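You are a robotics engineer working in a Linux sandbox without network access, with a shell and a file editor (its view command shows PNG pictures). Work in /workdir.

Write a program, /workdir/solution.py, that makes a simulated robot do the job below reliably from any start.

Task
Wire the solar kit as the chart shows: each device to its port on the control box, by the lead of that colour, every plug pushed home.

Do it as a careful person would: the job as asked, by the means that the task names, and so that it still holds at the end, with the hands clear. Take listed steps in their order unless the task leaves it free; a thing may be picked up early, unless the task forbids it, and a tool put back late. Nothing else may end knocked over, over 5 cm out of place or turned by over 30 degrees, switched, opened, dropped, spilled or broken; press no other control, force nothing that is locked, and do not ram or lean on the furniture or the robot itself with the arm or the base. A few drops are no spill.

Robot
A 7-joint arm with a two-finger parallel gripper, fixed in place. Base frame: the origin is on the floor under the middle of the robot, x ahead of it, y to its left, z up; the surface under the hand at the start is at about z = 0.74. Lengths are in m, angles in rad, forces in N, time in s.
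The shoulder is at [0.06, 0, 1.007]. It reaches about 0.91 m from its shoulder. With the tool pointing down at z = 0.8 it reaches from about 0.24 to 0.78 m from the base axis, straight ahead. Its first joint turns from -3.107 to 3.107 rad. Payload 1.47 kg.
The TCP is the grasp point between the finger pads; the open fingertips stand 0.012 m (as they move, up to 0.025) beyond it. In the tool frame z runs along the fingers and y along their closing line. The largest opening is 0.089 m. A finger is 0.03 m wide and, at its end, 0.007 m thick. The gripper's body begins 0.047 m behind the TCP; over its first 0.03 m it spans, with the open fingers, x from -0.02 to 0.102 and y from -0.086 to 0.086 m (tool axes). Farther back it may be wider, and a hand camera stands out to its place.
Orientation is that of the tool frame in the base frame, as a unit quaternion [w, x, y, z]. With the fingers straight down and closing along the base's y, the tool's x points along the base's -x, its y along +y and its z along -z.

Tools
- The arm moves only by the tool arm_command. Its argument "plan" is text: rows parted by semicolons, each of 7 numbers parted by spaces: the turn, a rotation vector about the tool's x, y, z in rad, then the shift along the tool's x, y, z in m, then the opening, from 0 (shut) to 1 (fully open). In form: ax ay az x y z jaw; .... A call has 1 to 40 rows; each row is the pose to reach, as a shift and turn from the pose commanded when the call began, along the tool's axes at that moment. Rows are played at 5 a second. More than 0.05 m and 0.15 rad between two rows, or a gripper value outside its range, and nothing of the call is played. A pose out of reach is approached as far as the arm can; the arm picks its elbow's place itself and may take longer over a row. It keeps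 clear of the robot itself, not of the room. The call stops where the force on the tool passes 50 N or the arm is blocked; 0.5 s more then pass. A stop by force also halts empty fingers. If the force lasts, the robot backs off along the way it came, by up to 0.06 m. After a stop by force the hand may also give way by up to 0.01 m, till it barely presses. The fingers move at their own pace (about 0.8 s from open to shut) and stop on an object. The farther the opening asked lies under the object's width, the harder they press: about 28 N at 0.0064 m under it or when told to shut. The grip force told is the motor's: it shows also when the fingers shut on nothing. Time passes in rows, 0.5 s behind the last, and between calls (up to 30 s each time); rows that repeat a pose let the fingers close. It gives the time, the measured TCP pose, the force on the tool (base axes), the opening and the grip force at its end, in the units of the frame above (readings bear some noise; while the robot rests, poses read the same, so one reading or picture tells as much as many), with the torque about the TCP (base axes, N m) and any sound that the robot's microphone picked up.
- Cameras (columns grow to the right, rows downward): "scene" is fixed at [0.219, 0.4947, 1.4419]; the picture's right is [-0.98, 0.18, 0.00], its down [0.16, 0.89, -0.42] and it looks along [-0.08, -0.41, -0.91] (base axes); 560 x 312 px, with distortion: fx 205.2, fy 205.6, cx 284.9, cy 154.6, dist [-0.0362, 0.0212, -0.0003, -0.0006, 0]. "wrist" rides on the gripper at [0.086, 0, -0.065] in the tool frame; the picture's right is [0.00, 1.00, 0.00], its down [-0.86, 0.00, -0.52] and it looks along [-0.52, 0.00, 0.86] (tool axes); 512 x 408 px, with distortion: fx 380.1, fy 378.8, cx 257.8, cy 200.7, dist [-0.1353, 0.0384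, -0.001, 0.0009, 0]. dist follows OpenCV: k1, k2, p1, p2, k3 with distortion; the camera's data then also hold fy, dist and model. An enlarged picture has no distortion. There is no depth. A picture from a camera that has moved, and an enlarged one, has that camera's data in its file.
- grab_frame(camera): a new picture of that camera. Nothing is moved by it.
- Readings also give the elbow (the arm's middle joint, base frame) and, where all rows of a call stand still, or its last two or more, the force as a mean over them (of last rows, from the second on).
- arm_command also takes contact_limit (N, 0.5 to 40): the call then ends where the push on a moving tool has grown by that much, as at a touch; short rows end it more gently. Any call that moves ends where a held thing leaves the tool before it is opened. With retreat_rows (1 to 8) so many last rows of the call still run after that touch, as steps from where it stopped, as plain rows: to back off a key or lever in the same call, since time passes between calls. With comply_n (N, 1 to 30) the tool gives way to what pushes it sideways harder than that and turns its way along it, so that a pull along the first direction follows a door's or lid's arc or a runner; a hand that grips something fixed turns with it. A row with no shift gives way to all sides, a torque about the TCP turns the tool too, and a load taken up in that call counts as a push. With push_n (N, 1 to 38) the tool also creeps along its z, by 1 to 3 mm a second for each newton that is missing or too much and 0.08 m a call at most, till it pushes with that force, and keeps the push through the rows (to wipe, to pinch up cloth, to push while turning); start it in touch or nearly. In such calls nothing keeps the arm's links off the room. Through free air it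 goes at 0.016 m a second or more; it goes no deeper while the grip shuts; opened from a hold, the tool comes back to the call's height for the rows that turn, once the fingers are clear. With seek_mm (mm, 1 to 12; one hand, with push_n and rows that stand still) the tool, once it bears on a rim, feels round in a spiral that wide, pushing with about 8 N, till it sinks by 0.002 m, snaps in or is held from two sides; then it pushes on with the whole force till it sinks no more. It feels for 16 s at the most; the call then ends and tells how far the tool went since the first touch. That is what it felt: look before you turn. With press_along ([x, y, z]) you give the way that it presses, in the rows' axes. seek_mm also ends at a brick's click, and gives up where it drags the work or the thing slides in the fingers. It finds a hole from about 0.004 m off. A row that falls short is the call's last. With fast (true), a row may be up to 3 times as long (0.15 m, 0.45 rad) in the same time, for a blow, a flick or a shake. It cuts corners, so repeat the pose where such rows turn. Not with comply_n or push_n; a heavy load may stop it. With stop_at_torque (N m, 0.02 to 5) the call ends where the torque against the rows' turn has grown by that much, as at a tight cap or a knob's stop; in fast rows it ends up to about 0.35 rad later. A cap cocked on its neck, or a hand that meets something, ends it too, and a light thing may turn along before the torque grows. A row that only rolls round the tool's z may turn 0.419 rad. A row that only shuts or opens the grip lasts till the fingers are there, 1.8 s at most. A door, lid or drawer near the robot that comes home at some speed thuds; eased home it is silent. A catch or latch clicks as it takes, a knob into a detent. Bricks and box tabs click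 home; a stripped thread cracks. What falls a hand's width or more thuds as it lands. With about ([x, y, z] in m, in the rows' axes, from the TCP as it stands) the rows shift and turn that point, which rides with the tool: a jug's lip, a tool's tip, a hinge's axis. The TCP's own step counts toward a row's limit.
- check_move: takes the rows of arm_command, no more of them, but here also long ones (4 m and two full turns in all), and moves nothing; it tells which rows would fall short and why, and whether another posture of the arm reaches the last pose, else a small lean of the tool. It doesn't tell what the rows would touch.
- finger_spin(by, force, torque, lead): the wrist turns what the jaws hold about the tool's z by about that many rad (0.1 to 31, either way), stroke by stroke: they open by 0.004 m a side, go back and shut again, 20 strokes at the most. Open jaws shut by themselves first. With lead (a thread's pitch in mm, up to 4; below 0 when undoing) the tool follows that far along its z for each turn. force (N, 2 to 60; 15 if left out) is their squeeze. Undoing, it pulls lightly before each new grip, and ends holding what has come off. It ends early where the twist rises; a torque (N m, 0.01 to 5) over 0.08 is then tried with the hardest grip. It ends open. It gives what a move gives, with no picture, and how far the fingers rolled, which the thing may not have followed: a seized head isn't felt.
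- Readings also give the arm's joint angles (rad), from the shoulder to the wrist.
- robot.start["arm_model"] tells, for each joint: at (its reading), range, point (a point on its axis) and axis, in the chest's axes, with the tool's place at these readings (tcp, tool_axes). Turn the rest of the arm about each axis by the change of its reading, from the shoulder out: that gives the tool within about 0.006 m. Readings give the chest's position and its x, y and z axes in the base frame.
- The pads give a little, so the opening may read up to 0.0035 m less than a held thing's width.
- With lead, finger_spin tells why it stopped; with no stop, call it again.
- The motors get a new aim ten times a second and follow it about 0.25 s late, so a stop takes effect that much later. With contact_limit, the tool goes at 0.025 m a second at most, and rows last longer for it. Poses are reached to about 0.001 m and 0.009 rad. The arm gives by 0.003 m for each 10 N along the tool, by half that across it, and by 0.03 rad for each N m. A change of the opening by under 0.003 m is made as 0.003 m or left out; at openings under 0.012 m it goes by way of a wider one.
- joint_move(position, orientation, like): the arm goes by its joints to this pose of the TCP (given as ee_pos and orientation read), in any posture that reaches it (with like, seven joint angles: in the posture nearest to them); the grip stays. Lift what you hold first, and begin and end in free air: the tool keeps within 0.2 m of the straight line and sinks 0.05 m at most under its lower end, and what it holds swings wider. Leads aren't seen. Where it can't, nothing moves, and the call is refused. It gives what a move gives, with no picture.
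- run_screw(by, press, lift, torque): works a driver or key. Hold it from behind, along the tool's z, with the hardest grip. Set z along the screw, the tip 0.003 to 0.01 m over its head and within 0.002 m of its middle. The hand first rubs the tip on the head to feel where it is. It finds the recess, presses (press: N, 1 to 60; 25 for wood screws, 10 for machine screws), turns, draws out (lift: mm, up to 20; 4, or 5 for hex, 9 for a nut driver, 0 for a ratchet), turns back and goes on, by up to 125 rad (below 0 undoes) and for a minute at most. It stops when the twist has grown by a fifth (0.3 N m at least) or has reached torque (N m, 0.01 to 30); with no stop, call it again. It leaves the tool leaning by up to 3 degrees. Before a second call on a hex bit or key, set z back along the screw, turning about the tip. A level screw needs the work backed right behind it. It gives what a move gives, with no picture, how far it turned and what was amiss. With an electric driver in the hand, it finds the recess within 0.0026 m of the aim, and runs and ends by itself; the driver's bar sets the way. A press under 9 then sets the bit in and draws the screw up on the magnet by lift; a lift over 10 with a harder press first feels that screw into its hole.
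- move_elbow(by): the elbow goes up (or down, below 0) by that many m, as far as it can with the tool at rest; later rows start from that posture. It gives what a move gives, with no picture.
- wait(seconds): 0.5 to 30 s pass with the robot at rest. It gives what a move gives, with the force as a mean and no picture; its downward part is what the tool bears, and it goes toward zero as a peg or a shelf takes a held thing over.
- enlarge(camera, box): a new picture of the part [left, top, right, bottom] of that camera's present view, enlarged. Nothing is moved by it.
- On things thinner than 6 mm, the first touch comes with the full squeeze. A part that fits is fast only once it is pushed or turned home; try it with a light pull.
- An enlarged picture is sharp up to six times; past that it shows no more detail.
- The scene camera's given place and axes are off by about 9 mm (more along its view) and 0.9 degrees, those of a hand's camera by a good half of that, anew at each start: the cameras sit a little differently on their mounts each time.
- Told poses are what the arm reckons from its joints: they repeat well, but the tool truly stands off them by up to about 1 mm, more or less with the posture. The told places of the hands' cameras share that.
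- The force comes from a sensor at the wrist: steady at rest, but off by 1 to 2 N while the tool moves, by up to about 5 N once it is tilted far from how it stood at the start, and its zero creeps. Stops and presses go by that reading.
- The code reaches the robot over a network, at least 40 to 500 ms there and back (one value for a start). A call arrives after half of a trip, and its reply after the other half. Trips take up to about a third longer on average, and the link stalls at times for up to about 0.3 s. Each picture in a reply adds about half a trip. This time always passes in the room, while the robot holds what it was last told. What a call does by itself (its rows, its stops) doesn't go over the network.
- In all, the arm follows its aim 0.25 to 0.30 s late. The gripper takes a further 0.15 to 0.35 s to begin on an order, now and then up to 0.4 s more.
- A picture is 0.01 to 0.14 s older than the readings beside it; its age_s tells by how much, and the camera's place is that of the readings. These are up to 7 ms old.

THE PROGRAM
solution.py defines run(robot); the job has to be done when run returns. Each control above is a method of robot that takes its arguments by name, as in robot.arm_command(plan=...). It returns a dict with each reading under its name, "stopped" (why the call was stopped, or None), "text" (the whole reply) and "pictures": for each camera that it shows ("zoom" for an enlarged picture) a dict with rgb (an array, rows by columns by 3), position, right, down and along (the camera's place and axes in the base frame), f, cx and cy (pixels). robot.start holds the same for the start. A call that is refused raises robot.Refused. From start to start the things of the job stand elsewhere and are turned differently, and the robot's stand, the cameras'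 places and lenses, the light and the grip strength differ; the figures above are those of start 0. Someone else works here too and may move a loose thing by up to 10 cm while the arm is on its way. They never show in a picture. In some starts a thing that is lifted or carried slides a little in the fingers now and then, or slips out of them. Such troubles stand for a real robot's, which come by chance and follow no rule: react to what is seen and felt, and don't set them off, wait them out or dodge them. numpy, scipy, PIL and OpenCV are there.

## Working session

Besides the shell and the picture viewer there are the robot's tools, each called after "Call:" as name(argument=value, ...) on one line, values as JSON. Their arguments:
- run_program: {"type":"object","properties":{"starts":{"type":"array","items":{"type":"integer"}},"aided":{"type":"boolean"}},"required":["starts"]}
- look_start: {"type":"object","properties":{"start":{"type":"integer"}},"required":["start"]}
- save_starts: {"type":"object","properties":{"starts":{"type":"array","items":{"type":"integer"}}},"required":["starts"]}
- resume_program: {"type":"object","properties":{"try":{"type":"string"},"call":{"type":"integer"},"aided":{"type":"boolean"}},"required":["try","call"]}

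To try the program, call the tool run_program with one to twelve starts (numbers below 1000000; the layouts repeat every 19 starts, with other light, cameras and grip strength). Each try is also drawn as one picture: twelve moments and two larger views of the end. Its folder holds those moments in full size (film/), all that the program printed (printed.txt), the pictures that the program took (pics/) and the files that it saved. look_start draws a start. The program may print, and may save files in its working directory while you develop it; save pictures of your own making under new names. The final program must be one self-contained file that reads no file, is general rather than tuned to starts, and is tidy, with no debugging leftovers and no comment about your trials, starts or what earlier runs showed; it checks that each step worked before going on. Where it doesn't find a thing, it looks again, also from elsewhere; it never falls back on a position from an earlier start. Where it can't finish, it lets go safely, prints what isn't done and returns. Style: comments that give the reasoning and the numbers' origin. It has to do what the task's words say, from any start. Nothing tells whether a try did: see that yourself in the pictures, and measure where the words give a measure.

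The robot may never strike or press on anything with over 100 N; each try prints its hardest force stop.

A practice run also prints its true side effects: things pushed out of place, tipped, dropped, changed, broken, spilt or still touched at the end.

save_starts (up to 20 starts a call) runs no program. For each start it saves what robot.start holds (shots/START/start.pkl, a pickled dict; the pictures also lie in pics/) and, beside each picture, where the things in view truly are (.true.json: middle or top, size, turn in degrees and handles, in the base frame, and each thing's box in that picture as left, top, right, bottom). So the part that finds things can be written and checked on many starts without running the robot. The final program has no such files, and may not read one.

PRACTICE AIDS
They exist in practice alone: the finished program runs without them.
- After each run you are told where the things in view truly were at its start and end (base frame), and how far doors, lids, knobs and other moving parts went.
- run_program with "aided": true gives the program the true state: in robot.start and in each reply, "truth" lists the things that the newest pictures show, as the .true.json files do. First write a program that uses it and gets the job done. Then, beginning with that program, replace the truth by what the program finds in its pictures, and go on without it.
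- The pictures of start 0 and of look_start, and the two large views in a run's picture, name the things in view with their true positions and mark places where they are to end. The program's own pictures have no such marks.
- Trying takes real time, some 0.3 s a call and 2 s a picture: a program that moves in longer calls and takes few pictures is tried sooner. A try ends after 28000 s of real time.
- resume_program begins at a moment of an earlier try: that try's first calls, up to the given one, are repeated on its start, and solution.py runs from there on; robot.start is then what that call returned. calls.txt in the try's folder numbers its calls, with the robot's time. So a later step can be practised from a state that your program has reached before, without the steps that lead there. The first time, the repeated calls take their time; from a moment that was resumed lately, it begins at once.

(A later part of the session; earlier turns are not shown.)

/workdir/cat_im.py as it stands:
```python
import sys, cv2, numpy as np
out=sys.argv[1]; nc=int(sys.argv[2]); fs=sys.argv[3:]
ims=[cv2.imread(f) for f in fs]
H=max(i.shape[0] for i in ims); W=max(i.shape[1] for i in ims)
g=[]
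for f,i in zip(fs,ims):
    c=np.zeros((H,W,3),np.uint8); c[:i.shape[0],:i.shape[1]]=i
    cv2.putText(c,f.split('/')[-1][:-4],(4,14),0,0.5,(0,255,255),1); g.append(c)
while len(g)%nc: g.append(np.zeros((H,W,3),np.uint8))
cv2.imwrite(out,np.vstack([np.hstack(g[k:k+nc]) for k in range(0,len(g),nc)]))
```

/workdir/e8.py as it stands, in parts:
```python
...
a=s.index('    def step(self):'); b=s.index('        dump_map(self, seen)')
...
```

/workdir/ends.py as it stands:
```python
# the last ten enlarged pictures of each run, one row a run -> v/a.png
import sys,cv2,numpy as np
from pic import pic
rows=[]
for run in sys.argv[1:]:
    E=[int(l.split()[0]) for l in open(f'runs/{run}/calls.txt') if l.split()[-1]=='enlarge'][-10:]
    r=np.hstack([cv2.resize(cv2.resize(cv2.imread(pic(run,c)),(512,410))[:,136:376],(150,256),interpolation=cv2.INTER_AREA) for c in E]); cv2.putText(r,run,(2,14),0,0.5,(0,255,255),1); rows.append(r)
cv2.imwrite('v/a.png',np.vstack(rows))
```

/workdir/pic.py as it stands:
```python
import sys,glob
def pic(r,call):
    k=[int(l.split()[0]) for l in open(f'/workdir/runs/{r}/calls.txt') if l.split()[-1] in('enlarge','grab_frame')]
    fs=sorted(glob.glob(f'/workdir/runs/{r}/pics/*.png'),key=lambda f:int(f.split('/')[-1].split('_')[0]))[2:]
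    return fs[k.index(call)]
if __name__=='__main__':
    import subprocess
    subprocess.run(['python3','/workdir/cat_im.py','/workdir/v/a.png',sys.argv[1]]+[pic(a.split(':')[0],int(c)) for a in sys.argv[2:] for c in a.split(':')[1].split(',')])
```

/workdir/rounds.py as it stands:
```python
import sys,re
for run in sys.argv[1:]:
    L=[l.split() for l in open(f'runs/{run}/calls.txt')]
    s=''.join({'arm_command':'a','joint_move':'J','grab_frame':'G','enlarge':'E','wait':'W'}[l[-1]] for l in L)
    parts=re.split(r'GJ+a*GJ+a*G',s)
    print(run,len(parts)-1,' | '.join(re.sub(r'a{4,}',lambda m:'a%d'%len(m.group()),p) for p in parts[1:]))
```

Call:
run_program(starts=[98,99,100,101,102,103])

```text
start 98: the program ran to its end; ended at 1355 s after 535 calls; force stops 0; side effects: none; picture: runs/055_start98/film.png
truly, at the start (base frame, m): yellow lead middle [0.411, 0.161, 0.742]; yellow plug middle [0.409, 0.021, 0.746], turned -171.0 degrees; yellow plug middle [0.454, 0.028, 0.746], turned -171.0 degrees; red lead middle [0.358, -0.238, 0.742]; red plug middle [0.274, -0.127, 0.746], turned 28.0 degrees; red plug middle [0.314, -0.106, 0.746], turned 28.0 degrees; blue lead middle [0.227, 0.172, 0.742]; blue plug middle [0.228, 0.033, 0.746], turned -171.0 degrees; blue plug middle [0.272, 0.04, 0.746], turned -171.0 degrees; green lead middle [0.393, 0.301, 0.743]; green plug middle [0.417, 0.164, 0.746], turned -161.0 degrees; green plug middle [0.46, 0.179, 0.746], turned -161.0 degrees; white lead middle [0.458, -0.225, 0.742]; white plug middle [0.403, -0.103, 0.745], turned 22.0 degrees; white plug middle [0.445, -0.086, 0.745], turned 22.0 degrees; control box middle [0.587, 0.073, 0.793], turned -92.0 degrees
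truly, at the end (base frame, m): yellow lead middle [0.407, 0.295, 0.755]; yellow plug middle [0.489, 0.37, 0.777], turned -98.0 degrees; yellow plug middle [0.521, 0.152, 0.776], turned 87.0 degrees; red lead middle [0.453, 0.23, 0.752]; red plug middle [0.519, 0.114, 0.776], turned -94.0 degrees; red plug middle [0.49, 0.249, 0.776], turned 92.0 degrees; blue lead middle [0.387, 0.006, 0.758]; blue plug middle [0.49, -0.09, 0.777], turned 92.0 degrees; blue plug middle [0.517, 0.076, 0.775], turned 87.0 degrees; green lead middle [0.384, -0.076, 0.756]; green plug middle [0.517, 0.038, 0.776], turned 88.0 degrees; green plug middle [0.49, -0.2, 0.777], turned 91.0 degrees; white lead middle [0.428, -0.166, 0.758]; white plug middle [0.514, -0.001, 0.776], turned -89.0 degrees; white plug middle [0.49, -0.33, 0.776], turned -90.0 degrees

start 99: the program ran to its end; ended at 1111 s after 493 calls; force stops 0; side effects: none; picture: runs/055_start99/film.png
truly, at the start (base frame, m): yellow lead middle [0.178, 0.435, 0.743]; yellow plug middle [0.301, 0.372, 0.746], turned -109.0 degrees; yellow plug middle [0.316, 0.415, 0.746], turned -110.0 degrees; red lead middle [0.468, 0.068, 0.742]; red plug middle [0.415, 0.197, 0.746], turned 13.0 degrees; red plug middle [0.459, 0.207, 0.746], turned 13.0 degrees; blue lead middle [0.168, 0.39, 0.743]; blue plug middle [0.253, 0.289, 0.746], turned -125.0 degrees; blue plug middle [0.291, 0.312, 0.746], turned -124.0 degrees; green lead middle [0.255, 0.441, 0.743]; green plug middle [0.355, 0.375, 0.746], turned -96.0 degrees; green plug middle [0.403, 0.402, 0.746], turned -113.0 degrees; white lead middle [0.588, 0.099, 0.742]; white plug middle [0.546, 0.232, 0.745], turned 8.0 degrees; white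 plug middle [0.59, 0.238, 0.745], turned 8.0 degrees
truly, at the end (base frame, m): yellow lead middle [0.262, 0.502, 0.76]; yellow plug middle [0.401, 0.493, 0.777], turned 136.0 degrees; yellow plug middle [0.261, 0.643, 0.776], turned -44.0 degrees; red lead middle [0.345, 0.494, 0.764]; red plug middle [0.429, 0.467, 0.776], turned -45.0 degrees; red plug middle [0.347, 0.559, 0.777], turned 137.0 degrees; blue lead middle [0.488, 0.309, 0.769]; blue plug middle [0.456, 0.44, 0.776], turned -45.0 degrees; blue plug middle [0.588, 0.318, 0.777], turned 138.0 degrees; green lead middle [0.522, 0.264, 0.761]; green plug middle [0.483, 0.413, 0.776], turned -45.0 degrees; green plug middle [0.665, 0.241, 0.776], turned 135.0 degrees; white lead middle [0.572, 0.202, 0.751]; white plug middle [0.512, 0.386, 0.776], turned -40.0 degrees; white plug middle [0.757, 0.149, 0.776], turned 135.0 degrees

start 100: the program ran to its end; ended at 1256 s after 567 calls; force stops 0; side effects: none; picture: runs/055_start100/film.png
truly, at the start (base frame, m): yellow lead middle [0.279, 0.552, 0.743]; yellow plug middle [0.298, 0.419, 0.746], turned -153.0 degrees; yellow plug middle [0.352, 0.427, 0.746], turned -158.0 degrees; red lead middle [0.549, 0.112, 0.742]; red plug middle [0.429, 0.181, 0.746], turned 51.0 degrees; red plug middle [0.457, 0.216, 0.746], turned 51.0 degrees; blue lead middle [0.286, 0.396, 0.742]; blue plug middle [0.36, 0.292, 0.746], turned -155.0 degrees; blue plug middle [0.401, 0.311, 0.746], turned -155.0 degrees; green lead middle [0.297, 0.59, 0.744]; green plug middle [0.387, 0.478, 0.746], turned -126.0 degrees; green plug middle [0.419, 0.526, 0.746], turned -136.0 degrees; white lead middle [0.648, 0.237, 0.742];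 white plug middle [0.526, 0.304, 0.745], turned 52.0 degrees; white plug middle [0.553, 0.34, 0.745], turned 52.0 degrees
truly, at the end (base frame, m): yellow lead middle [0.303, 0.514, 0.753]; yellow plug middle [0.461, 0.532, 0.777], turned -52.0 degrees; yellow plug middle [0.298, 0.679, 0.776], turned 137.0 degrees; red lead middle [0.385, 0.54, 0.765]; red plug middle [0.484, 0.502, 0.776], turned -52.0 degrees; red plug middle [0.382, 0.594, 0.777], turned 135.0 degrees; blue lead middle [0.548, 0.339, 0.759]; blue plug middle [0.508, 0.473, 0.776], turned -52.0 degrees; blue plug middle [0.622, 0.354, 0.777], turned -45.0 degrees; green lead middle [0.524, 0.283, 0.753]; green plug middle [0.7, 0.275, 0.777], turned -44.0 degrees; green plug middle [0.532, 0.442, 0.776], turned -50.0 degrees; white lead middle [0.606, 0.233, 0.751]; white plug middle [0.557, 0.413, 0.776], turned -49.0 degrees; white plug middle [0.791, 0.185, 0.776], turned 133.0 degrees

start 101: the program ran to its end; ended at 1219 s after 543 calls; force stops 0; side effects: none; picture: runs/055_start101/film.png
truly, at the start (base frame, m): yellow lead middle [0.336, 0.502, 0.742]; yellow plug middle [0.365, 0.366, 0.746], turned -159.0 degrees; yellow plug middle [0.407, 0.383, 0.746], turned -159.0 degrees; red lead middle [0.505, 0.101, 0.742]; red plug middle [0.401, 0.194, 0.746], turned 39.0 degrees; red plug middle [0.436, 0.223, 0.746], turned 39.0 degrees; blue lead middle [0.105, 0.584, 0.742]; blue plug middle [0.21, 0.492, 0.746], turned -122.0 degrees; blue plug middle [0.234, 0.53, 0.746], turned -122.0 degrees; green lead middle [0.146, 0.648, 0.742]; green plug middle [0.261, 0.57, 0.746], turned -115.0 degrees; green plug middle [0.28, 0.611, 0.747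], turned -115.0 degrees; white lead middle [0.641, 0.232, 0.742]; white plug middle [0.527, 0.305, 0.745], turned 56.0 degrees; white plug middle [0.552, 0.342, 0.745], turned 56.0 degrees; control box middle [0.45, 0.567, 0.793], turned -41.0 degrees
truly, at the end (base frame, m): yellow lead middle [0.216, 0.568, 0.763]; yellow plug middle [0.346, 0.563, 0.776], turned -41.0 degrees; yellow plug middle [0.191, 0.714, 0.777], turned -44.0 degrees; red lead middle [0.254, 0.581, 0.758]; red plug middle [0.375, 0.538, 0.777], turned -41.0 degrees; red plug middle [0.276, 0.63, 0.776], turned 135.0 degrees; blue lead middle [0.374, 0.377, 0.753]; blue plug middle [0.404, 0.513, 0.776], turned -40.0 degrees; blue plug middle [0.517, 0.388, 0.777], turned -44.0 degrees; green lead middle [0.492, 0.338, 0.759]; green plug middle [0.433, 0.489, 0.776], turned -41.0 degrees; white lead middle [0.508, 0.275, 0.75]; white plug middle [0.463, 0.463, 0.776], turned -37.0 degrees

start 102: the program ran to its end; ended at 1062 s after 449 calls; force stops 0; side effects: none; picture: runs/055_start102/film.png
truly, at the start (base frame, m): yellow lead middle [0.3, 0.146, 0.744]; yellow plug middle [0.355, 0.018, 0.746], turned -147.0 degrees; yellow plug middle [0.393, 0.042, 0.747], turned -147.0 degrees; red lead middle [0.346, -0.281, 0.743]; red plug middle [0.342, -0.139, 0.746], turned -6.0 degrees; red plug middle [0.367, -0.149, 0.747], turned 3.0 degrees; blue lead middle [0.243, 0.286, 0.736]; blue plug middle [0.288, 0.154, 0.746], turned -149.0 degrees; blue plug middle [0.327, 0.177, 0.746], turned -149.0 degrees; green lead middle [0.449, 0.303, 0.742]; green plug middle [0.434, 0.165, 0.746], turned -177.0 degrees; green plug middle [0.479, 0.167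, 0.746], turned -177.0 degrees; white lead middle [0.409, -0.179, 0.743]; white plug middle [0.448, -0.047, 0.745], turned -21.0 degrees; white plug middle [0.489, -0.064, 0.745], turned -25.0 degrees; control box middle [0.614, 0.098, 0.793], turned -69.0 degrees
truly, at the end (base frame, m): yellow lead middle [0.434, 0.252, 0.752]; yellow plug middle [0.522, 0.143, 0.776], turned -69.0 degrees; yellow plug middle [0.541, 0.37, 0.776], turned 90.0 degrees; red lead middle [0.422, 0.168, 0.764]; red plug middle [0.535, 0.107, 0.776], turned 111.0 degrees; red plug middle [0.541, 0.25, 0.776], turned 90.0 degrees; blue lead middle [0.451, -0.036, 0.772]; blue plug middle [0.55, 0.071, 0.776], turned -69.0 degrees; green lead middle [0.493, -0.12, 0.757]; green plug middle [0.564, 0.037, 0.776], turned -69.0 degrees; white lead middle [0.468, -0.166, 0.751]; white plug middle [0.578, 0.0, 0.776], turned -66.0 degrees; control box middle [0.615, 0.097, 0.793], turned -69.0 degrees

start 103: the program ran to its end; ended at 1028 s after 461 calls; force stops 0; side effects: none; picture: runs/055_start103/film.png
truly, at the start (base frame, m): yellow lead middle [0.204, 0.417, 0.742]; yellow plug middle [0.298, 0.314, 0.746], turned -129.0 degrees; yellow plug middle [0.326, 0.349, 0.746], turned -129.0 degrees; red lead middle [0.476, 0.062, 0.742]; red plug middle [0.364, 0.146, 0.746], turned 44.0 degrees; red plug middle [0.397, 0.177, 0.746], turned 44.0 degrees; blue lead middle [0.041, 0.461, 0.742]; blue plug middle [0.121, 0.347, 0.746], turned -135.0 degrees; blue plug middle [0.153, 0.379, 0.746], turned -135.0 degrees; green lead middle [0.21, 0.564, 0.742]; green plug middle [0.272, 0.443, 0.746], turned -152.0 degrees; green plug middle [0.311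, 0.464, 0.746], turned -152.0 degrees; white lead middle [0.514, 0.2, 0.742]; white plug middle [0.392, 0.267, 0.745], turned 52.0 degrees; white plug middle [0.42, 0.303, 0.745], turned 52.0 degrees; control box middle [0.398, 0.529, 0.793], turned -37.0 degrees
truly, at the end (base frame, m): yellow lead middle [0.148, 0.553, 0.755]; yellow plug middle [0.295, 0.519, 0.776], turned -38.0 degrees; yellow plug middle [0.156, 0.679, 0.777], turned 137.0 degrees; red lead middle [0.22, 0.523, 0.756]; red plug middle [0.325, 0.496, 0.776], turned -38.0 degrees; red plug middle [0.241, 0.594, 0.777], turned 138.0 degrees; blue lead middle [0.367, 0.326, 0.76]; blue plug middle [0.355, 0.473, 0.776], turned -38.0 degrees; blue plug middle [0.48, 0.353, 0.777], turned -35.0 degrees; green lead middle [0.424, 0.303, 0.773]; green plug middle [0.386, 0.45, 0.776], turned -36.0 degrees; green plug middle [0.558, 0.275, 0.777], turned 135.0 degrees; white lead middle [0.47, 0.237, 0.751]; white plug middle [0.417, 0.427, 0.776], turned -35.0 degrees; white plug middle [0.651, 0.184, 0.776], turned 135.0 degrees
```

```bash
cd /workdir; cat runs/055_*/printed.txt; python3 rounds.py 055_start98 055_start99 055_start100 055_start101 055_start102 055_start103; python3 ends.py 055_start98 055_start99 055_start100 055_start101 055_start102 055_start103
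```

```text
055_start98 14 aJJEa6WaaEa17Ja | aJJEa6Ea18JaGaJGJGaJa7Ja | aJEa6WaaEa17Ja | aJJEa6Ea19Ja | aJJa6Wa6Ja | aJJEa6WaaEa19Ja | aJEa6Ea19Ja | aJa6Wa6Ja | aJEa8Ja | aJEa6WaaEa18Ja | aJJEa6Ea18Ja | aJa6Wa6Ja | aJJEa6WaaEa31Ja | aJEa6Ea18JJEJEaJJEJJEJEJEJEJEJEJEa
055_start99 13 aJJEa6WaaEa18Ja | aJEa6Ea22Ja | aJEa6WaaEa17Ja | aJJa9Ja | aJJEa6Ea20Ja | aJEa6WaaEa18Ja | aJJEa7Ea19Ja | aJEa6WaaEa19JJa | aJa6Wa6Ja | aJEa6WaaEa19Ja | aJJEa7Ea20Ja | aJa9Ja | aJEa6Ea25JJEJEJEJEJEJEJEJEJJEJEa
055_start100 14 aJJEa6WaaEa88Ja | aJJEa7Ea19Ja | aJEa6WaaEa16Ja | aJa9Ja | aJJa9Ja | aJJEa8Ja | aJJEa6Ea19Ja | aJEa6WaaEa17Ja | aJJEa6Ea21Ja | aJEa6WaaEa18Ja | aJJEa7Ea18Ja | aJJEa6WaaEa18Ja | aJa10Ja | aJEa6Ea19JJEJEJEJJEJEJEJEJJEJEJEa
055_start101 16 aJJa7Ja | aJJEa6WaaEa17Ja | aJJEa7Ea21Ja | aJEa6WaaEa17Ja | aJJa10Ja | aJJEa8Ja | aJJEa6Ea18Ja | aJEa6WaaEa18Ja | aJJEa7Ea22Ja | aJEa6WaaEa16Ja | aJJa10Ja | aJa10Ja | aJEa6Ea20Ja | aJEa6WaaEa18Ja | aJJa9Ja | aJJEa6Ea24JJEJEJEJJEJEJEJJEJEJJEJEa
055_start102 11 aJJEa6WaaEa21Ja | aJJEa6Ea18Ja | aJEa6WaaEa20Ja | aJJEa6Ea17Ja | aJEa6WaaEa16Ja | aJJa9Ja | aJJEa7Ea20Ja | aJJEa6WaaEa18Ja | aJJEa6Ea19Ja | aJEa6WaaEa20Ja | aJJEa6Ea20JJEJEJEJEJJEJEJEJEJJEJEa
055_start103 12 aJEa6WaaEa18Ja | aJJEa7Ea21Ja | aJEa6WaaEa16Ja | aJJa10Ja | aJJEa6Ea18JJa | aJEa6WaaEa18Ja | aJJEa6Ea20Ja | aJEa6WaaEa17Ja | aJJa10Ja | aJJEa6Ea19Ja | aJEa6WaaEa15Ja | aJJEa6Ea21JJEJEJEJJEJEJEJJEJEJEJEa
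```

View /workdir/v/a.png

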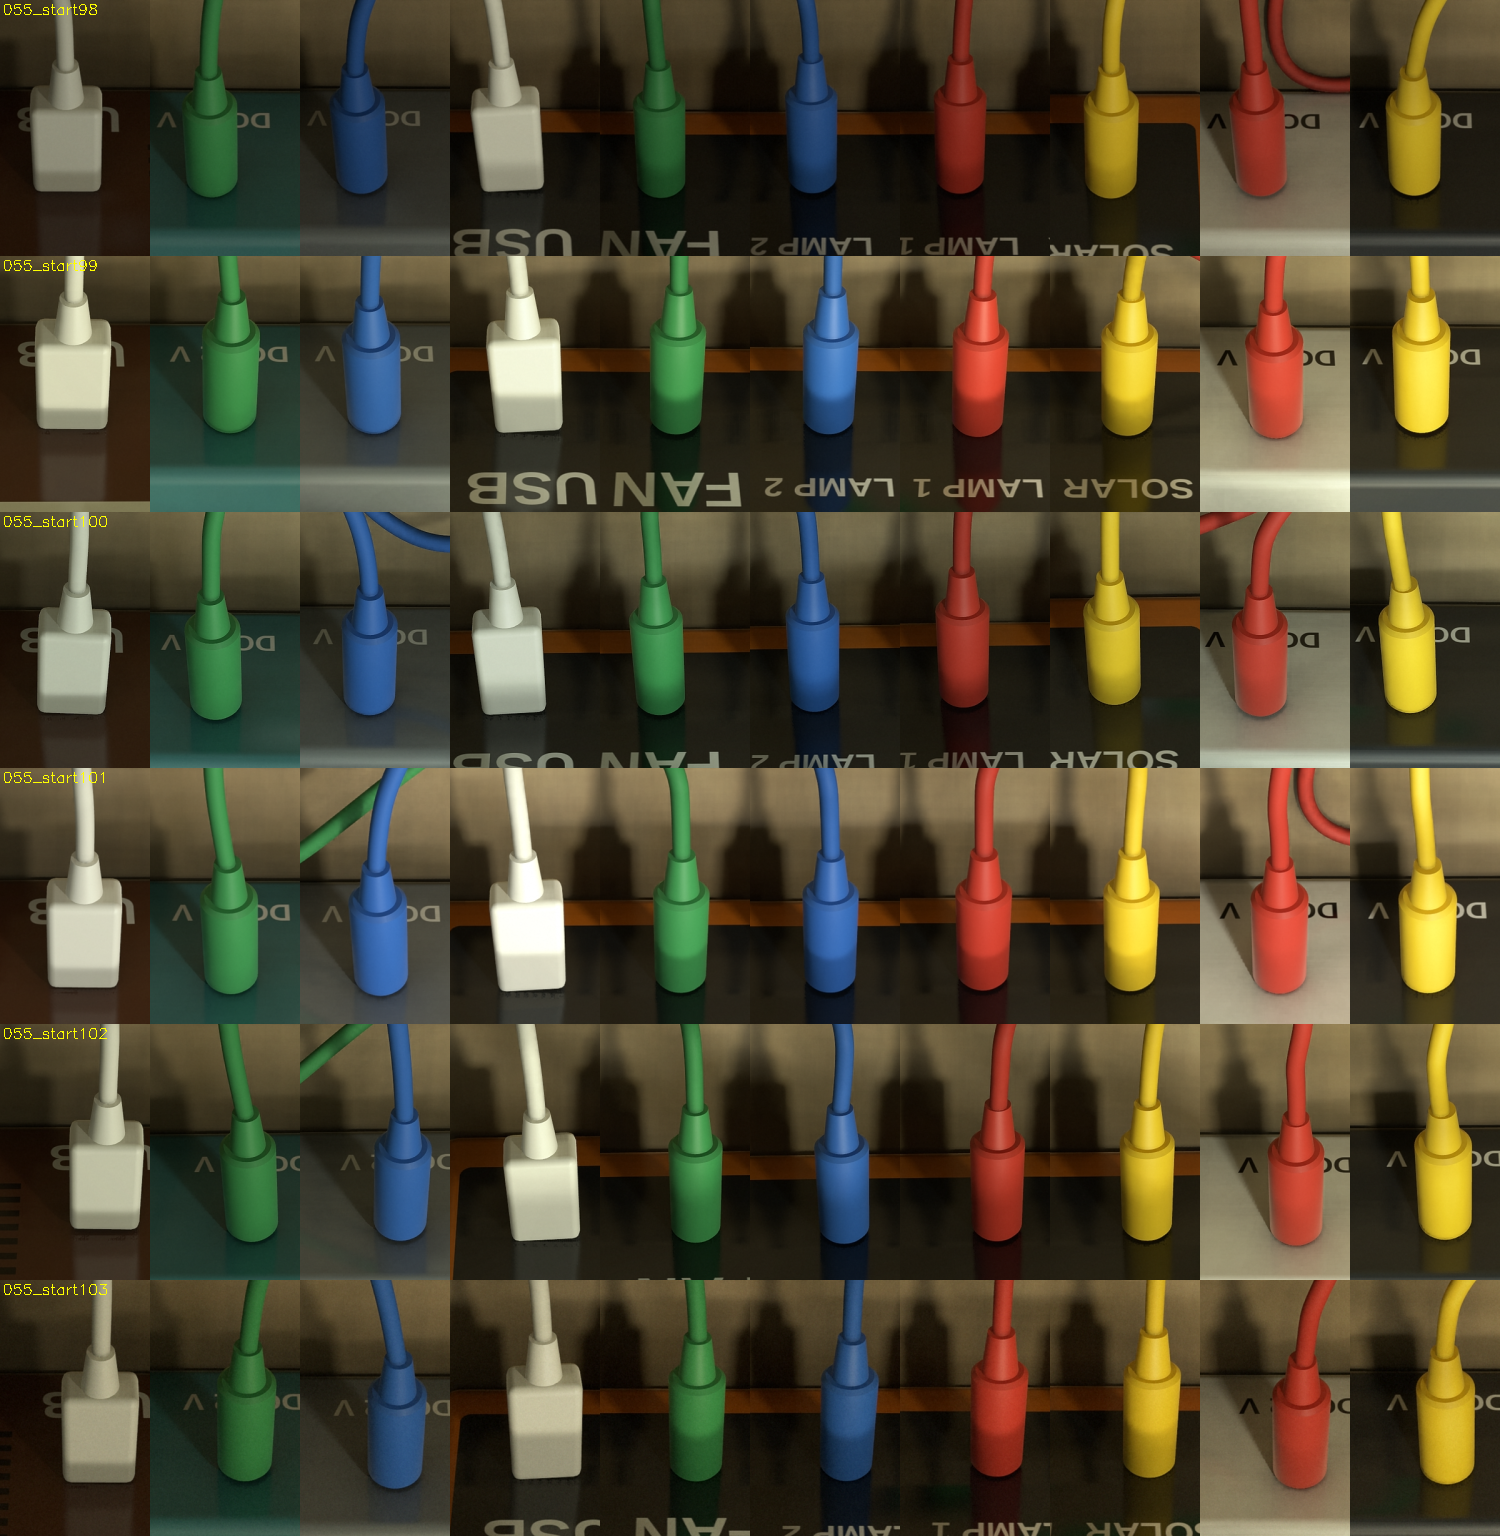

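Call:
run_program(starts=[104,105,106,107,108,109])

```text
start 104: the program ran to its end; ended at 1073 s after 480 calls; force stops 0; side effects: none; picture: runs/056_start104/film.png
truly, at the start (base frame, m): yellow lead middle [0.375, 0.085, 0.746]; yellow plug middle [0.364, -0.054, 0.746], turned -174.0 degrees; yellow plug middle [0.408, -0.05, 0.746], turned -174.0 degrees; red lead middle [0.308, -0.259, 0.742]; red plug middle [0.277, -0.123, 0.746], turned 3.0 degrees; red plug middle [0.322, -0.12, 0.746], turned 3.0 degrees; blue lead middle [0.358, 0.191, 0.742]; blue plug middle [0.313, 0.06, 0.746], turned 170.0 degrees; blue plug middle [0.357, 0.052, 0.746], turned 170.0 degrees; green lead middle [0.513, 0.111, 0.742]; green plug middle [0.456, -0.011, 0.746], turned 156.0 degrees; green plug middle [0.497, -0.03, 0.746], turned 156.0 degrees; white lead middle [0.466, -0.308, 0.742]; white plug middle [0.481, -0.169, 0.745], turned -16.0 degrees; white plug middle [0.524, -0.182, 0.745], turned -16.0 degrees
truly, at the end (base frame, m): yellow lead middle [0.442, 0.155, 0.756]; yellow plug middle [0.584, 0.058, 0.776], turned -100.0 degrees; yellow plug middle [0.54, 0.27, 0.776], turned 90.0 degrees; red lead middle [0.474, 0.107, 0.765]; red plug middle [0.578, 0.02, 0.776], turned -99.0 degrees; red plug middle [0.541, 0.15, 0.776], turned 91.0 degrees; blue lead middle [0.432, -0.096, 0.758]; blue plug middle [0.571, -0.018, 0.776], turned -99.0 degrees; blue plug middle [0.54, -0.191, 0.777], turned 92.0 degrees; green lead middle [0.488, -0.188, 0.754]; green plug middle [0.565, -0.055, 0.776], turned -99.0 degrees; green plug middle [0.54, -0.3, 0.777], turned 89.0 degrees; white lead middle [0.461, -0.258, 0.75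]; white plug middle [0.558, -0.093, 0.776], turned -96.0 degrees; white plug middle [0.54, -0.43, 0.776], turned 90.0 degrees

start 105: the program ran to its end; ended at 1083 s after 488 calls; force stops 0; side effects: none; picture: runs/056_start105/film.png
truly, at the start (base frame, m): yellow lead middle [0.522, 0.161, 0.742]; yellow plug middle [0.491, 0.025, 0.746], turned 176.0 degrees; yellow plug middle [0.535, 0.022, 0.746], turned 176.0 degrees; red lead middle [0.306, -0.187, 0.742]; red plug middle [0.297, -0.048, 0.746], turned -6.0 degrees; red plug middle [0.342, -0.052, 0.746], turned -6.0 degrees; blue lead middle [0.363, 0.223, 0.742]; blue plug middle [0.325, 0.089, 0.746], turned 174.0 degrees; blue plug middle [0.37, 0.084, 0.746], turned 174.0 degrees; green lead middle [0.518, 0.251, 0.743]; green plug middle [0.479, 0.126, 0.746], turned 156.0 degrees; green plug middle [0.52, 0.108, 0.746], turned 156.0 degrees; white lead middle [0.481, -0.229, 0.742]; white plug middle [0.417, -0.11, 0.745], turned 26.0 degrees; white plug middle [0.457, -0.09, 0.745], turned 26.0 degrees; control box middle [0.628, 0.082, 0.793], turned -93.0 degrees
truly, at the end (base frame, m): yellow lead middle [0.43, 0.256, 0.754]; yellow plug middle [0.563, 0.162, 0.775], turned -93.0 degrees; yellow plug middle [0.54, 0.37, 0.776], turned 91.0 degrees; red lead middle [0.491, 0.215, 0.769]; red plug middle [0.56, 0.124, 0.776], turned -93.0 degrees; red plug middle [0.541, 0.251, 0.776], turned 88.0 degrees; blue lead middle [0.476, -0.034, 0.756]; blue plug middle [0.559, 0.086, 0.776], turned -93.0 degrees; blue plug middle [0.54, -0.091, 0.776], turned -88.0 degrees; green lead middle [0.484, -0.078, 0.776]; green plug middle [0.556, 0.048, 0.776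], turned -93.0 degrees; green plug middle [0.54, -0.2, 0.777], turned 82.0 degrees; white lead middle [0.46, -0.162, 0.749]; white plug middle [0.554, 0.009, 0.776], turned -88.0 degrees; white plug middle [0.54, -0.33, 0.776], turned 90.0 degrees

start 106: the program ran to its end; ended at 1111 s after 494 calls; force stops 0; side effects: none; picture: runs/056_start106/film.png
truly, at the start (base frame, m): yellow lead middle [0.232, 0.467, 0.742]; yellow plug middle [0.307, 0.35, 0.746], turned -138.0 degrees; yellow plug middle [0.341, 0.38, 0.746], turned -138.0 degrees; red lead middle [0.627, 0.107, 0.742]; red plug middle [0.489, 0.13, 0.746], turned 71.0 degrees; red plug middle [0.504, 0.172, 0.746], turned 71.0 degrees; blue lead middle [0.114, 0.443, 0.742]; blue plug middle [0.19, 0.327, 0.746], turned -137.0 degrees; blue plug middle [0.223, 0.357, 0.746], turned -137.0 degrees; green lead middle [0.333, 0.515, 0.742]; green plug middle [0.396, 0.391, 0.746], turned -144.0 degrees; green plug middle [0.432, 0.417, 0.746], turned -144.0 degrees; white lead middle [0.488, 0.17, 0.744]; white plug middle [0.387, 0.263, 0.745], turned 38.0 degrees; white plug middle [0.423, 0.29, 0.745], turned 38.0 degrees
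truly, at the end (base frame, m): yellow lead middle [0.258, 0.488, 0.754]; yellow plug middle [0.422, 0.503, 0.776], turned -44.0 degrees; yellow plug middle [0.262, 0.643, 0.776], turned 136.0 degrees; red lead middle [0.35, 0.489, 0.757]; red plug middle [0.451, 0.477, 0.777], turned -42.0 degrees; red plug middle [0.347, 0.558, 0.777], turned 137.0 degrees; blue lead middle [0.481, 0.31, 0.757]; blue plug middle [0.479, 0.451, 0.776], turned -43.0 degrees; blue plug middle [0.587, 0.319, 0.777], turned -43.0 degrees; green lead middle [0.554, 0.268, 0.766]; green plug middle [0.507, 0.425, 0.776], turned -42.0 degrees; green plug middle [0.664, 0.24, 0.777], turned 135.0 degrees; white lead middle [0.577, 0.202, 0.752]; white plug middle [0.535, 0.398, 0.776], turned -38.0 degrees; white plug middle [0.756, 0.149, 0.776], turned 133.0 degrees

start 107: the program ran to its end; ended at 1266 s after 604 calls; force stops 0; side effects: none; picture: runs/056_start107/film.png
truly, at the start (base frame, m): yellow lead middle [0.272, 0.327, 0.743]; yellow plug middle [0.399, 0.274, 0.746], turned -103.0 degrees; yellow plug middle [0.409, 0.318, 0.746], turned -103.0 degrees; red lead middle [0.362, 0.029, 0.726]; red plug middle [0.306, 0.155, 0.747], turned 10.0 degrees; red plug middle [0.352, 0.162, 0.747], turned 9.0 degrees; blue lead middle [0.145, 0.453, 0.742]; green lead middle [0.204, 0.585, 0.742]; green plug middle [0.298, 0.483, 0.746], turned -128.0 degrees; green plug middle [0.326, 0.518, 0.746], turned -128.0 degrees; white lead middle [0.607, 0.155, 0.742]; white plug middle [0.475, 0.201, 0.745], turned 62.0 degrees; white plug middle [0.497, 0.241, 0.745], turned 62.0 degrees; control box middle [0.498, 0.484, 0.793], turned -39.0 degrees
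truly, at the end (base frame, m): yellow lead middle [0.251, 0.444, 0.755]; yellow plug middle [0.396, 0.478, 0.776], turned -39.0 degrees; yellow plug middle [0.227, 0.608, 0.776], turned 136.0 degrees; red lead middle [0.314, 0.443, 0.759]; red plug middle [0.425, 0.455, 0.776], turned -39.0 degrees; red plug middle [0.311, 0.524, 0.777], turned 133.0 degrees; blue lead middle [0.404, 0.288, 0.771]; blue plug middle [0.552, 0.283, 0.776], turned 135.0 degrees; blue plug middle [0.455, 0.431, 0.775], turned 129.0 degrees; green lead middle [0.488, 0.239, 0.768]; green plug middle [0.485, 0.407, 0.776], turned -38.0 degrees; green plug middle [0.629, 0.205, 0.776], turned 135.0 degrees; white lead middle [0.553, 0.182, 0.753]; white plug middle [0.515, 0.383, 0.776], turned -35.0 degrees; white plug middle [0.721, 0.113, 0.776], turned 135.0 degrees

start 108: the program ran to its end; ended at 1099 s after 488 calls; force stops 0; side effects: none; picture: runs/056_start108/film.png
truly, at the start (base frame, m): yellow lead middle [0.15, 0.53, 0.743]; yellow plug middle [0.214, 0.396, 0.746], turned -148.0 degrees; yellow plug middle [0.239, 0.437, 0.746], turned -152.0 degrees; red lead middle [0.426, 0.059, 0.742]; red plug middle [0.361, 0.182, 0.746], turned 19.0 degrees; red plug middle [0.403, 0.197, 0.746], turned 19.0 degrees; blue lead middle [0.066, 0.39, 0.742]; blue plug middle [0.179, 0.31, 0.746], turned -116.0 degrees; blue plug middle [0.199, 0.35, 0.746], turned -116.0 degrees; green lead middle [0.186, 0.543, 0.743]; green plug middle [0.278, 0.449, 0.747], turned -128.0 degrees; green plug middle [0.316, 0.476, 0.746], turned -121.0 degrees; white lead middle [0.561, 0.236, 0.742]; white plug middle [0.435, 0.283, 0.745], turned 68.0 degrees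; white plug middle [0.452, 0.325, 0.745], turned 68.0 degrees; control box middle [0.482, 0.471, 0.793], turned -41.0 degrees
truly, at the end (base frame, m): yellow lead middle [0.221, 0.448, 0.757]; yellow plug middle [0.379, 0.469, 0.776], turned -42.0 degrees; yellow plug middle [0.226, 0.608, 0.777], turned 134.0 degrees; red lead middle [0.281, 0.476, 0.754]; red plug middle [0.407, 0.443, 0.776], turned -42.0 degrees; red plug middle [0.311, 0.523, 0.776], turned 134.0 degrees; blue lead middle [0.439, 0.292, 0.755]; blue plug middle [0.437, 0.419, 0.776], turned -41.0 degrees; green lead middle [0.51, 0.254, 0.762]; green plug middle [0.465, 0.393, 0.776], turned 139.0 degrees; white lead middle [0.569, 0.178, 0.751]; white plug middle [0.494, 0.368, 0.776], turned -38.0 degrees; white plug middle [0.722, 0.113, 0.776], turned 137.0 degrees

start 109: the program ran to its end; ended at 1319 s after 476 calls; force stops 0; side effects: none; picture: runs/056_start109/film.png
truly, at the start (base frame, m): yellow lead middle [0.285, 0.465, 0.742]; yellow plug middle [0.345, 0.341, 0.746], turned -143.0 degrees; yellow plug middle [0.382, 0.363, 0.746], turned -144.0 degrees; red lead middle [0.491, 0.091, 0.742]; red plug middle [0.381, 0.176, 0.746], turned 43.0 degrees; red plug middle [0.414, 0.207, 0.746], turned 43.0 degrees; blue lead middle [0.187, 0.371, 0.742]; blue plug middle [0.289, 0.276, 0.746], turned -124.0 degrees; blue plug middle [0.314, 0.313, 0.746], turned -124.0 degrees; green lead middle [0.178, 0.534, 0.743]; green plug middle [0.261, 0.417, 0.746], turned -136.0 degrees; green plug middle [0.291, 0.457, 0.746], turned -137.0 degrees; white lead middle [0.49, 0.179, 0.742]; white plug middle [0.404, 0.293, 0.745], turned 10.0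 degrees; white plug middle [0.449, 0.3, 0.745], turned 10.0 degrees
truly, at the end (base frame, m): yellow lead middle [0.153, 0.521, 0.753]; yellow plug middle [0.317, 0.535, 0.776], turned -48.0 degrees; yellow plug middle [0.156, 0.679, 0.776], turned 135.0 degrees; red lead middle [0.185, 0.501, 0.756]; red plug middle [0.342, 0.506, 0.776], turned 134.0 degrees; red plug middle [0.241, 0.593, 0.777], turned -43.0 degrees; blue lead middle [0.331, 0.327, 0.753]; blue plug middle [0.481, 0.354, 0.776], turned -45.0 degrees; blue plug middle [0.368, 0.478, 0.776], turned -46.0 degrees; green lead middle [0.451, 0.313, 0.757]; green plug middle [0.395, 0.451, 0.776], turned -47.0 degrees; green plug middle [0.559, 0.276, 0.776], turned -44.0 degrees; white lead middle [0.503, 0.243, 0.754]; white plug middle [0.421, 0.422, 0.775], turned -42.0 degrees; white plug middle [0.651, 0.184, 0.776], turned -43.0 degrees
```

```bash
cd /workdir; cat runs/056_*/printed.txt; R=$(ls -d runs/056_* | xargs -n1 basename); python3 rounds.py $R; python3 ends.py $R
```

```text
056_start104 13 aJJEa6WaaEa17Ja | aJJEa7Ea21Ja | aJJEa6WaaEa18Ja | aJJa5Ja | aJEa6WaaEa19Ja | aJJEa6Ea17Ja | aJEa6WaaEa17Ja | aJJEa6Ea17Ja | aJa10Ja | aJa10Ja | aJEa6Ea20Ja | aJEa6WaaEa17Ja | aJEa6Ea27JJEJEJEJJEJEJEJEaJEJEJEa
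056_start105 13 aJJEa6WaaEa18Ja | aJJEa6WaaEa16Ja | aJJEa6Ea21Ja | aJEa7Ea22Ja | aJEa6WaaEa17Ja | aJJEa6Ea19Ja | aJa6Wa6Ja | aJEa6WaaEa17Ja | aJJa10Ja | aJJEa6Ea18Ja | aJEa6WaaEa18Ja | aJJa9Ja | aJJEa6Ea22JJEJEJJEJEJJEJEJEJEJEa
056_start106 14 aJEa6WaaEa18Ja | aJEa6Ea19Ja | aJEa6WaaEa17Ja | aJa9Ja | aJEa6Ea16Ja | aJEa6WaaEa19Ja | aJJEa7Ea19Ja | aJEa6WaaEa19Ja | aJJEa7Ea20Ja | aJEa6WaaEa18JJa | aJa13Ja | aJEa5Ja | aJa9Ja | aJEa6Ea21JJEJEJEJEJEJEJEJEJJEJEa
056_start107 15 aJJEa6WaaEa17Ja | aJJEa6Ea20Ja | aJa6Wa6Ja | aJJEa6WaaEa18Ja | aJJEa6Ea19Ja | aJEa6WaaEa16Ja | aJJa7Ja | aJJEa7Ea20Ja | aJJEa6WaaEa31Ja18Ja | aJEa6WaaEa17Ja | aJJEa6Ea21Ja | aJa10Ja | aJa10Ja | aJEa6Ea17JJEJEJEJJEJJEJEEJEJEJJEJEJa | aJJEa6Ea26JEJEJEJJEJJEJEJEJEJJEJEa
056_start108 13 aJJEa6WaaEa19Ja | aJJEa6Ea21Ja | aJEa6WaaEa17Ja | aJJa9Ja | aJJEa6Ea18Ja | aJEa6WaaEa18Ja | aJJEa6Ea20Ja | aJEa6WaaEa19Ja | aJJEa6Ea18Ja | aJJa6Wa6Ja | aJEa6WaaEa17Ja | aJJa10Ja | aJJEa6Ea20JJEJEJEJEJEJEJEJEaJJEJEa
056_start109 12 aJJEa6WaaEa17Ja | aJJEa7Ea20Ja | aJEa6WaaEa18Ja | aJJa10Ja | aJJEa6Ea19JJa | aJEa6WaaEa18Ja | aJJEa6Ea18Ja | aJEa6WaaEa19JJa | aJJEa6Ea20JJa | aJJa6Wa6Ja | aJJEa6WaaEa19Ja | aJJEa6Ea20JJEJEJEJJEaJJEJEJEJEJJEJEa
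```

View /workdir/v/a.png

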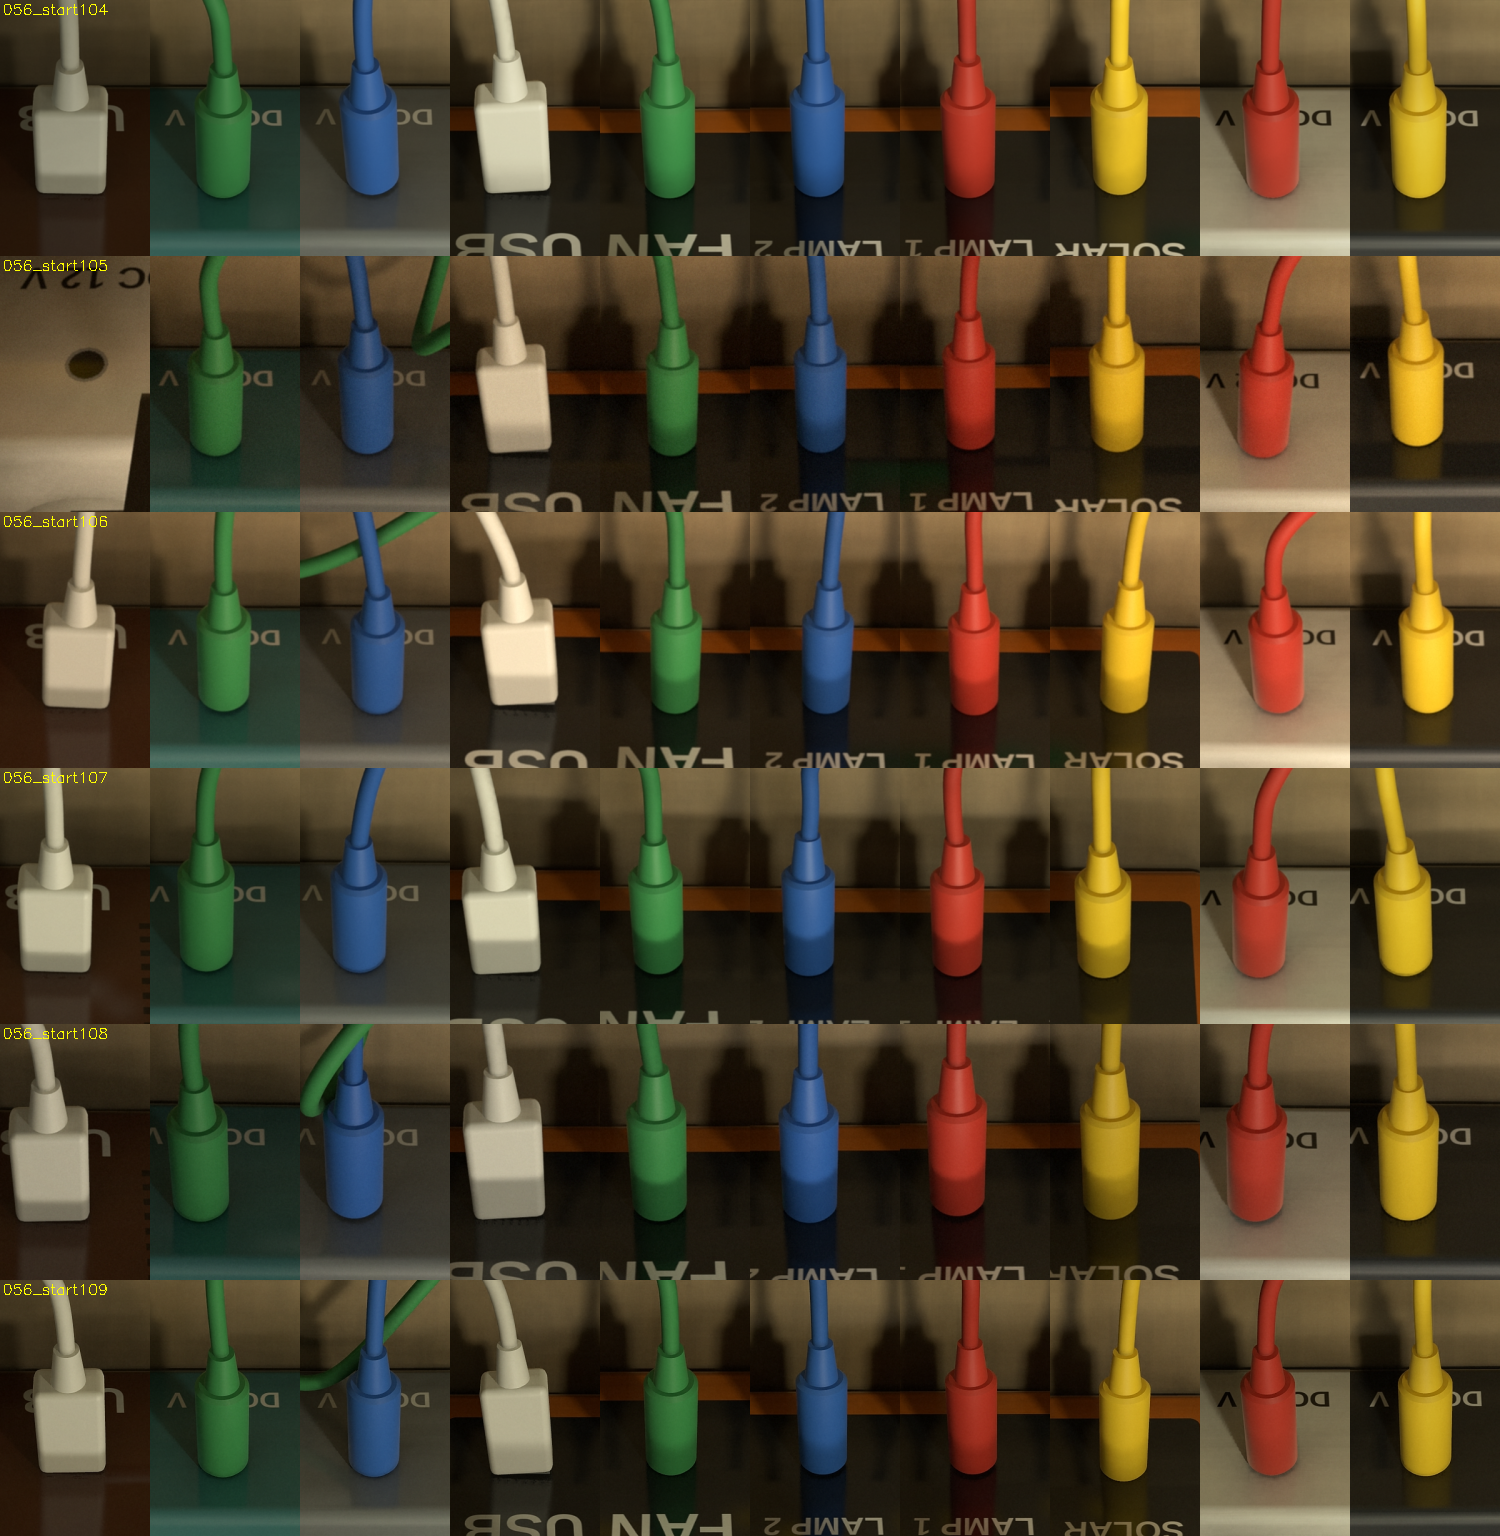

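```bash
cd /workdir && python3 - <<'EOF'
import cv2,numpy as np
from pic import pic
run='056_start107'
E=[int(l.split()[0]) for l in open(f'runs/{run}/calls.txt') if l.split()[-1]=='enlarge']
print(E)
sel=E[-34:-10]
T=[]
for c in sel:
    im=cv2.resize(cv2.imread(pic(run,c)),(256,205),interpolation=cv2.INTER_AREA); cv2.putText(im,str(c),(2,14),0,0.5,(0,255,255),1); T.append(im)
cv2.imwrite('v/a.png',np.vstack([np.hstack(T[i:i+6]) for i in range(0,24,6)]))
EOF
```

```text
[5, 8, 12, 14, 17, 20, 24, 26, 37, 47, 75, 82, 135, 145, 174, 181, 210, 220, 264, 272, 303, 313, 373, 383, 411, 418, 487, 494, 514, 516, 518, 521, 524, 526, 527, 529, 531, 534, 536, 547, 554, 582, 584, 586, 589, 592, 594, 596, 598, 601, 603]
```

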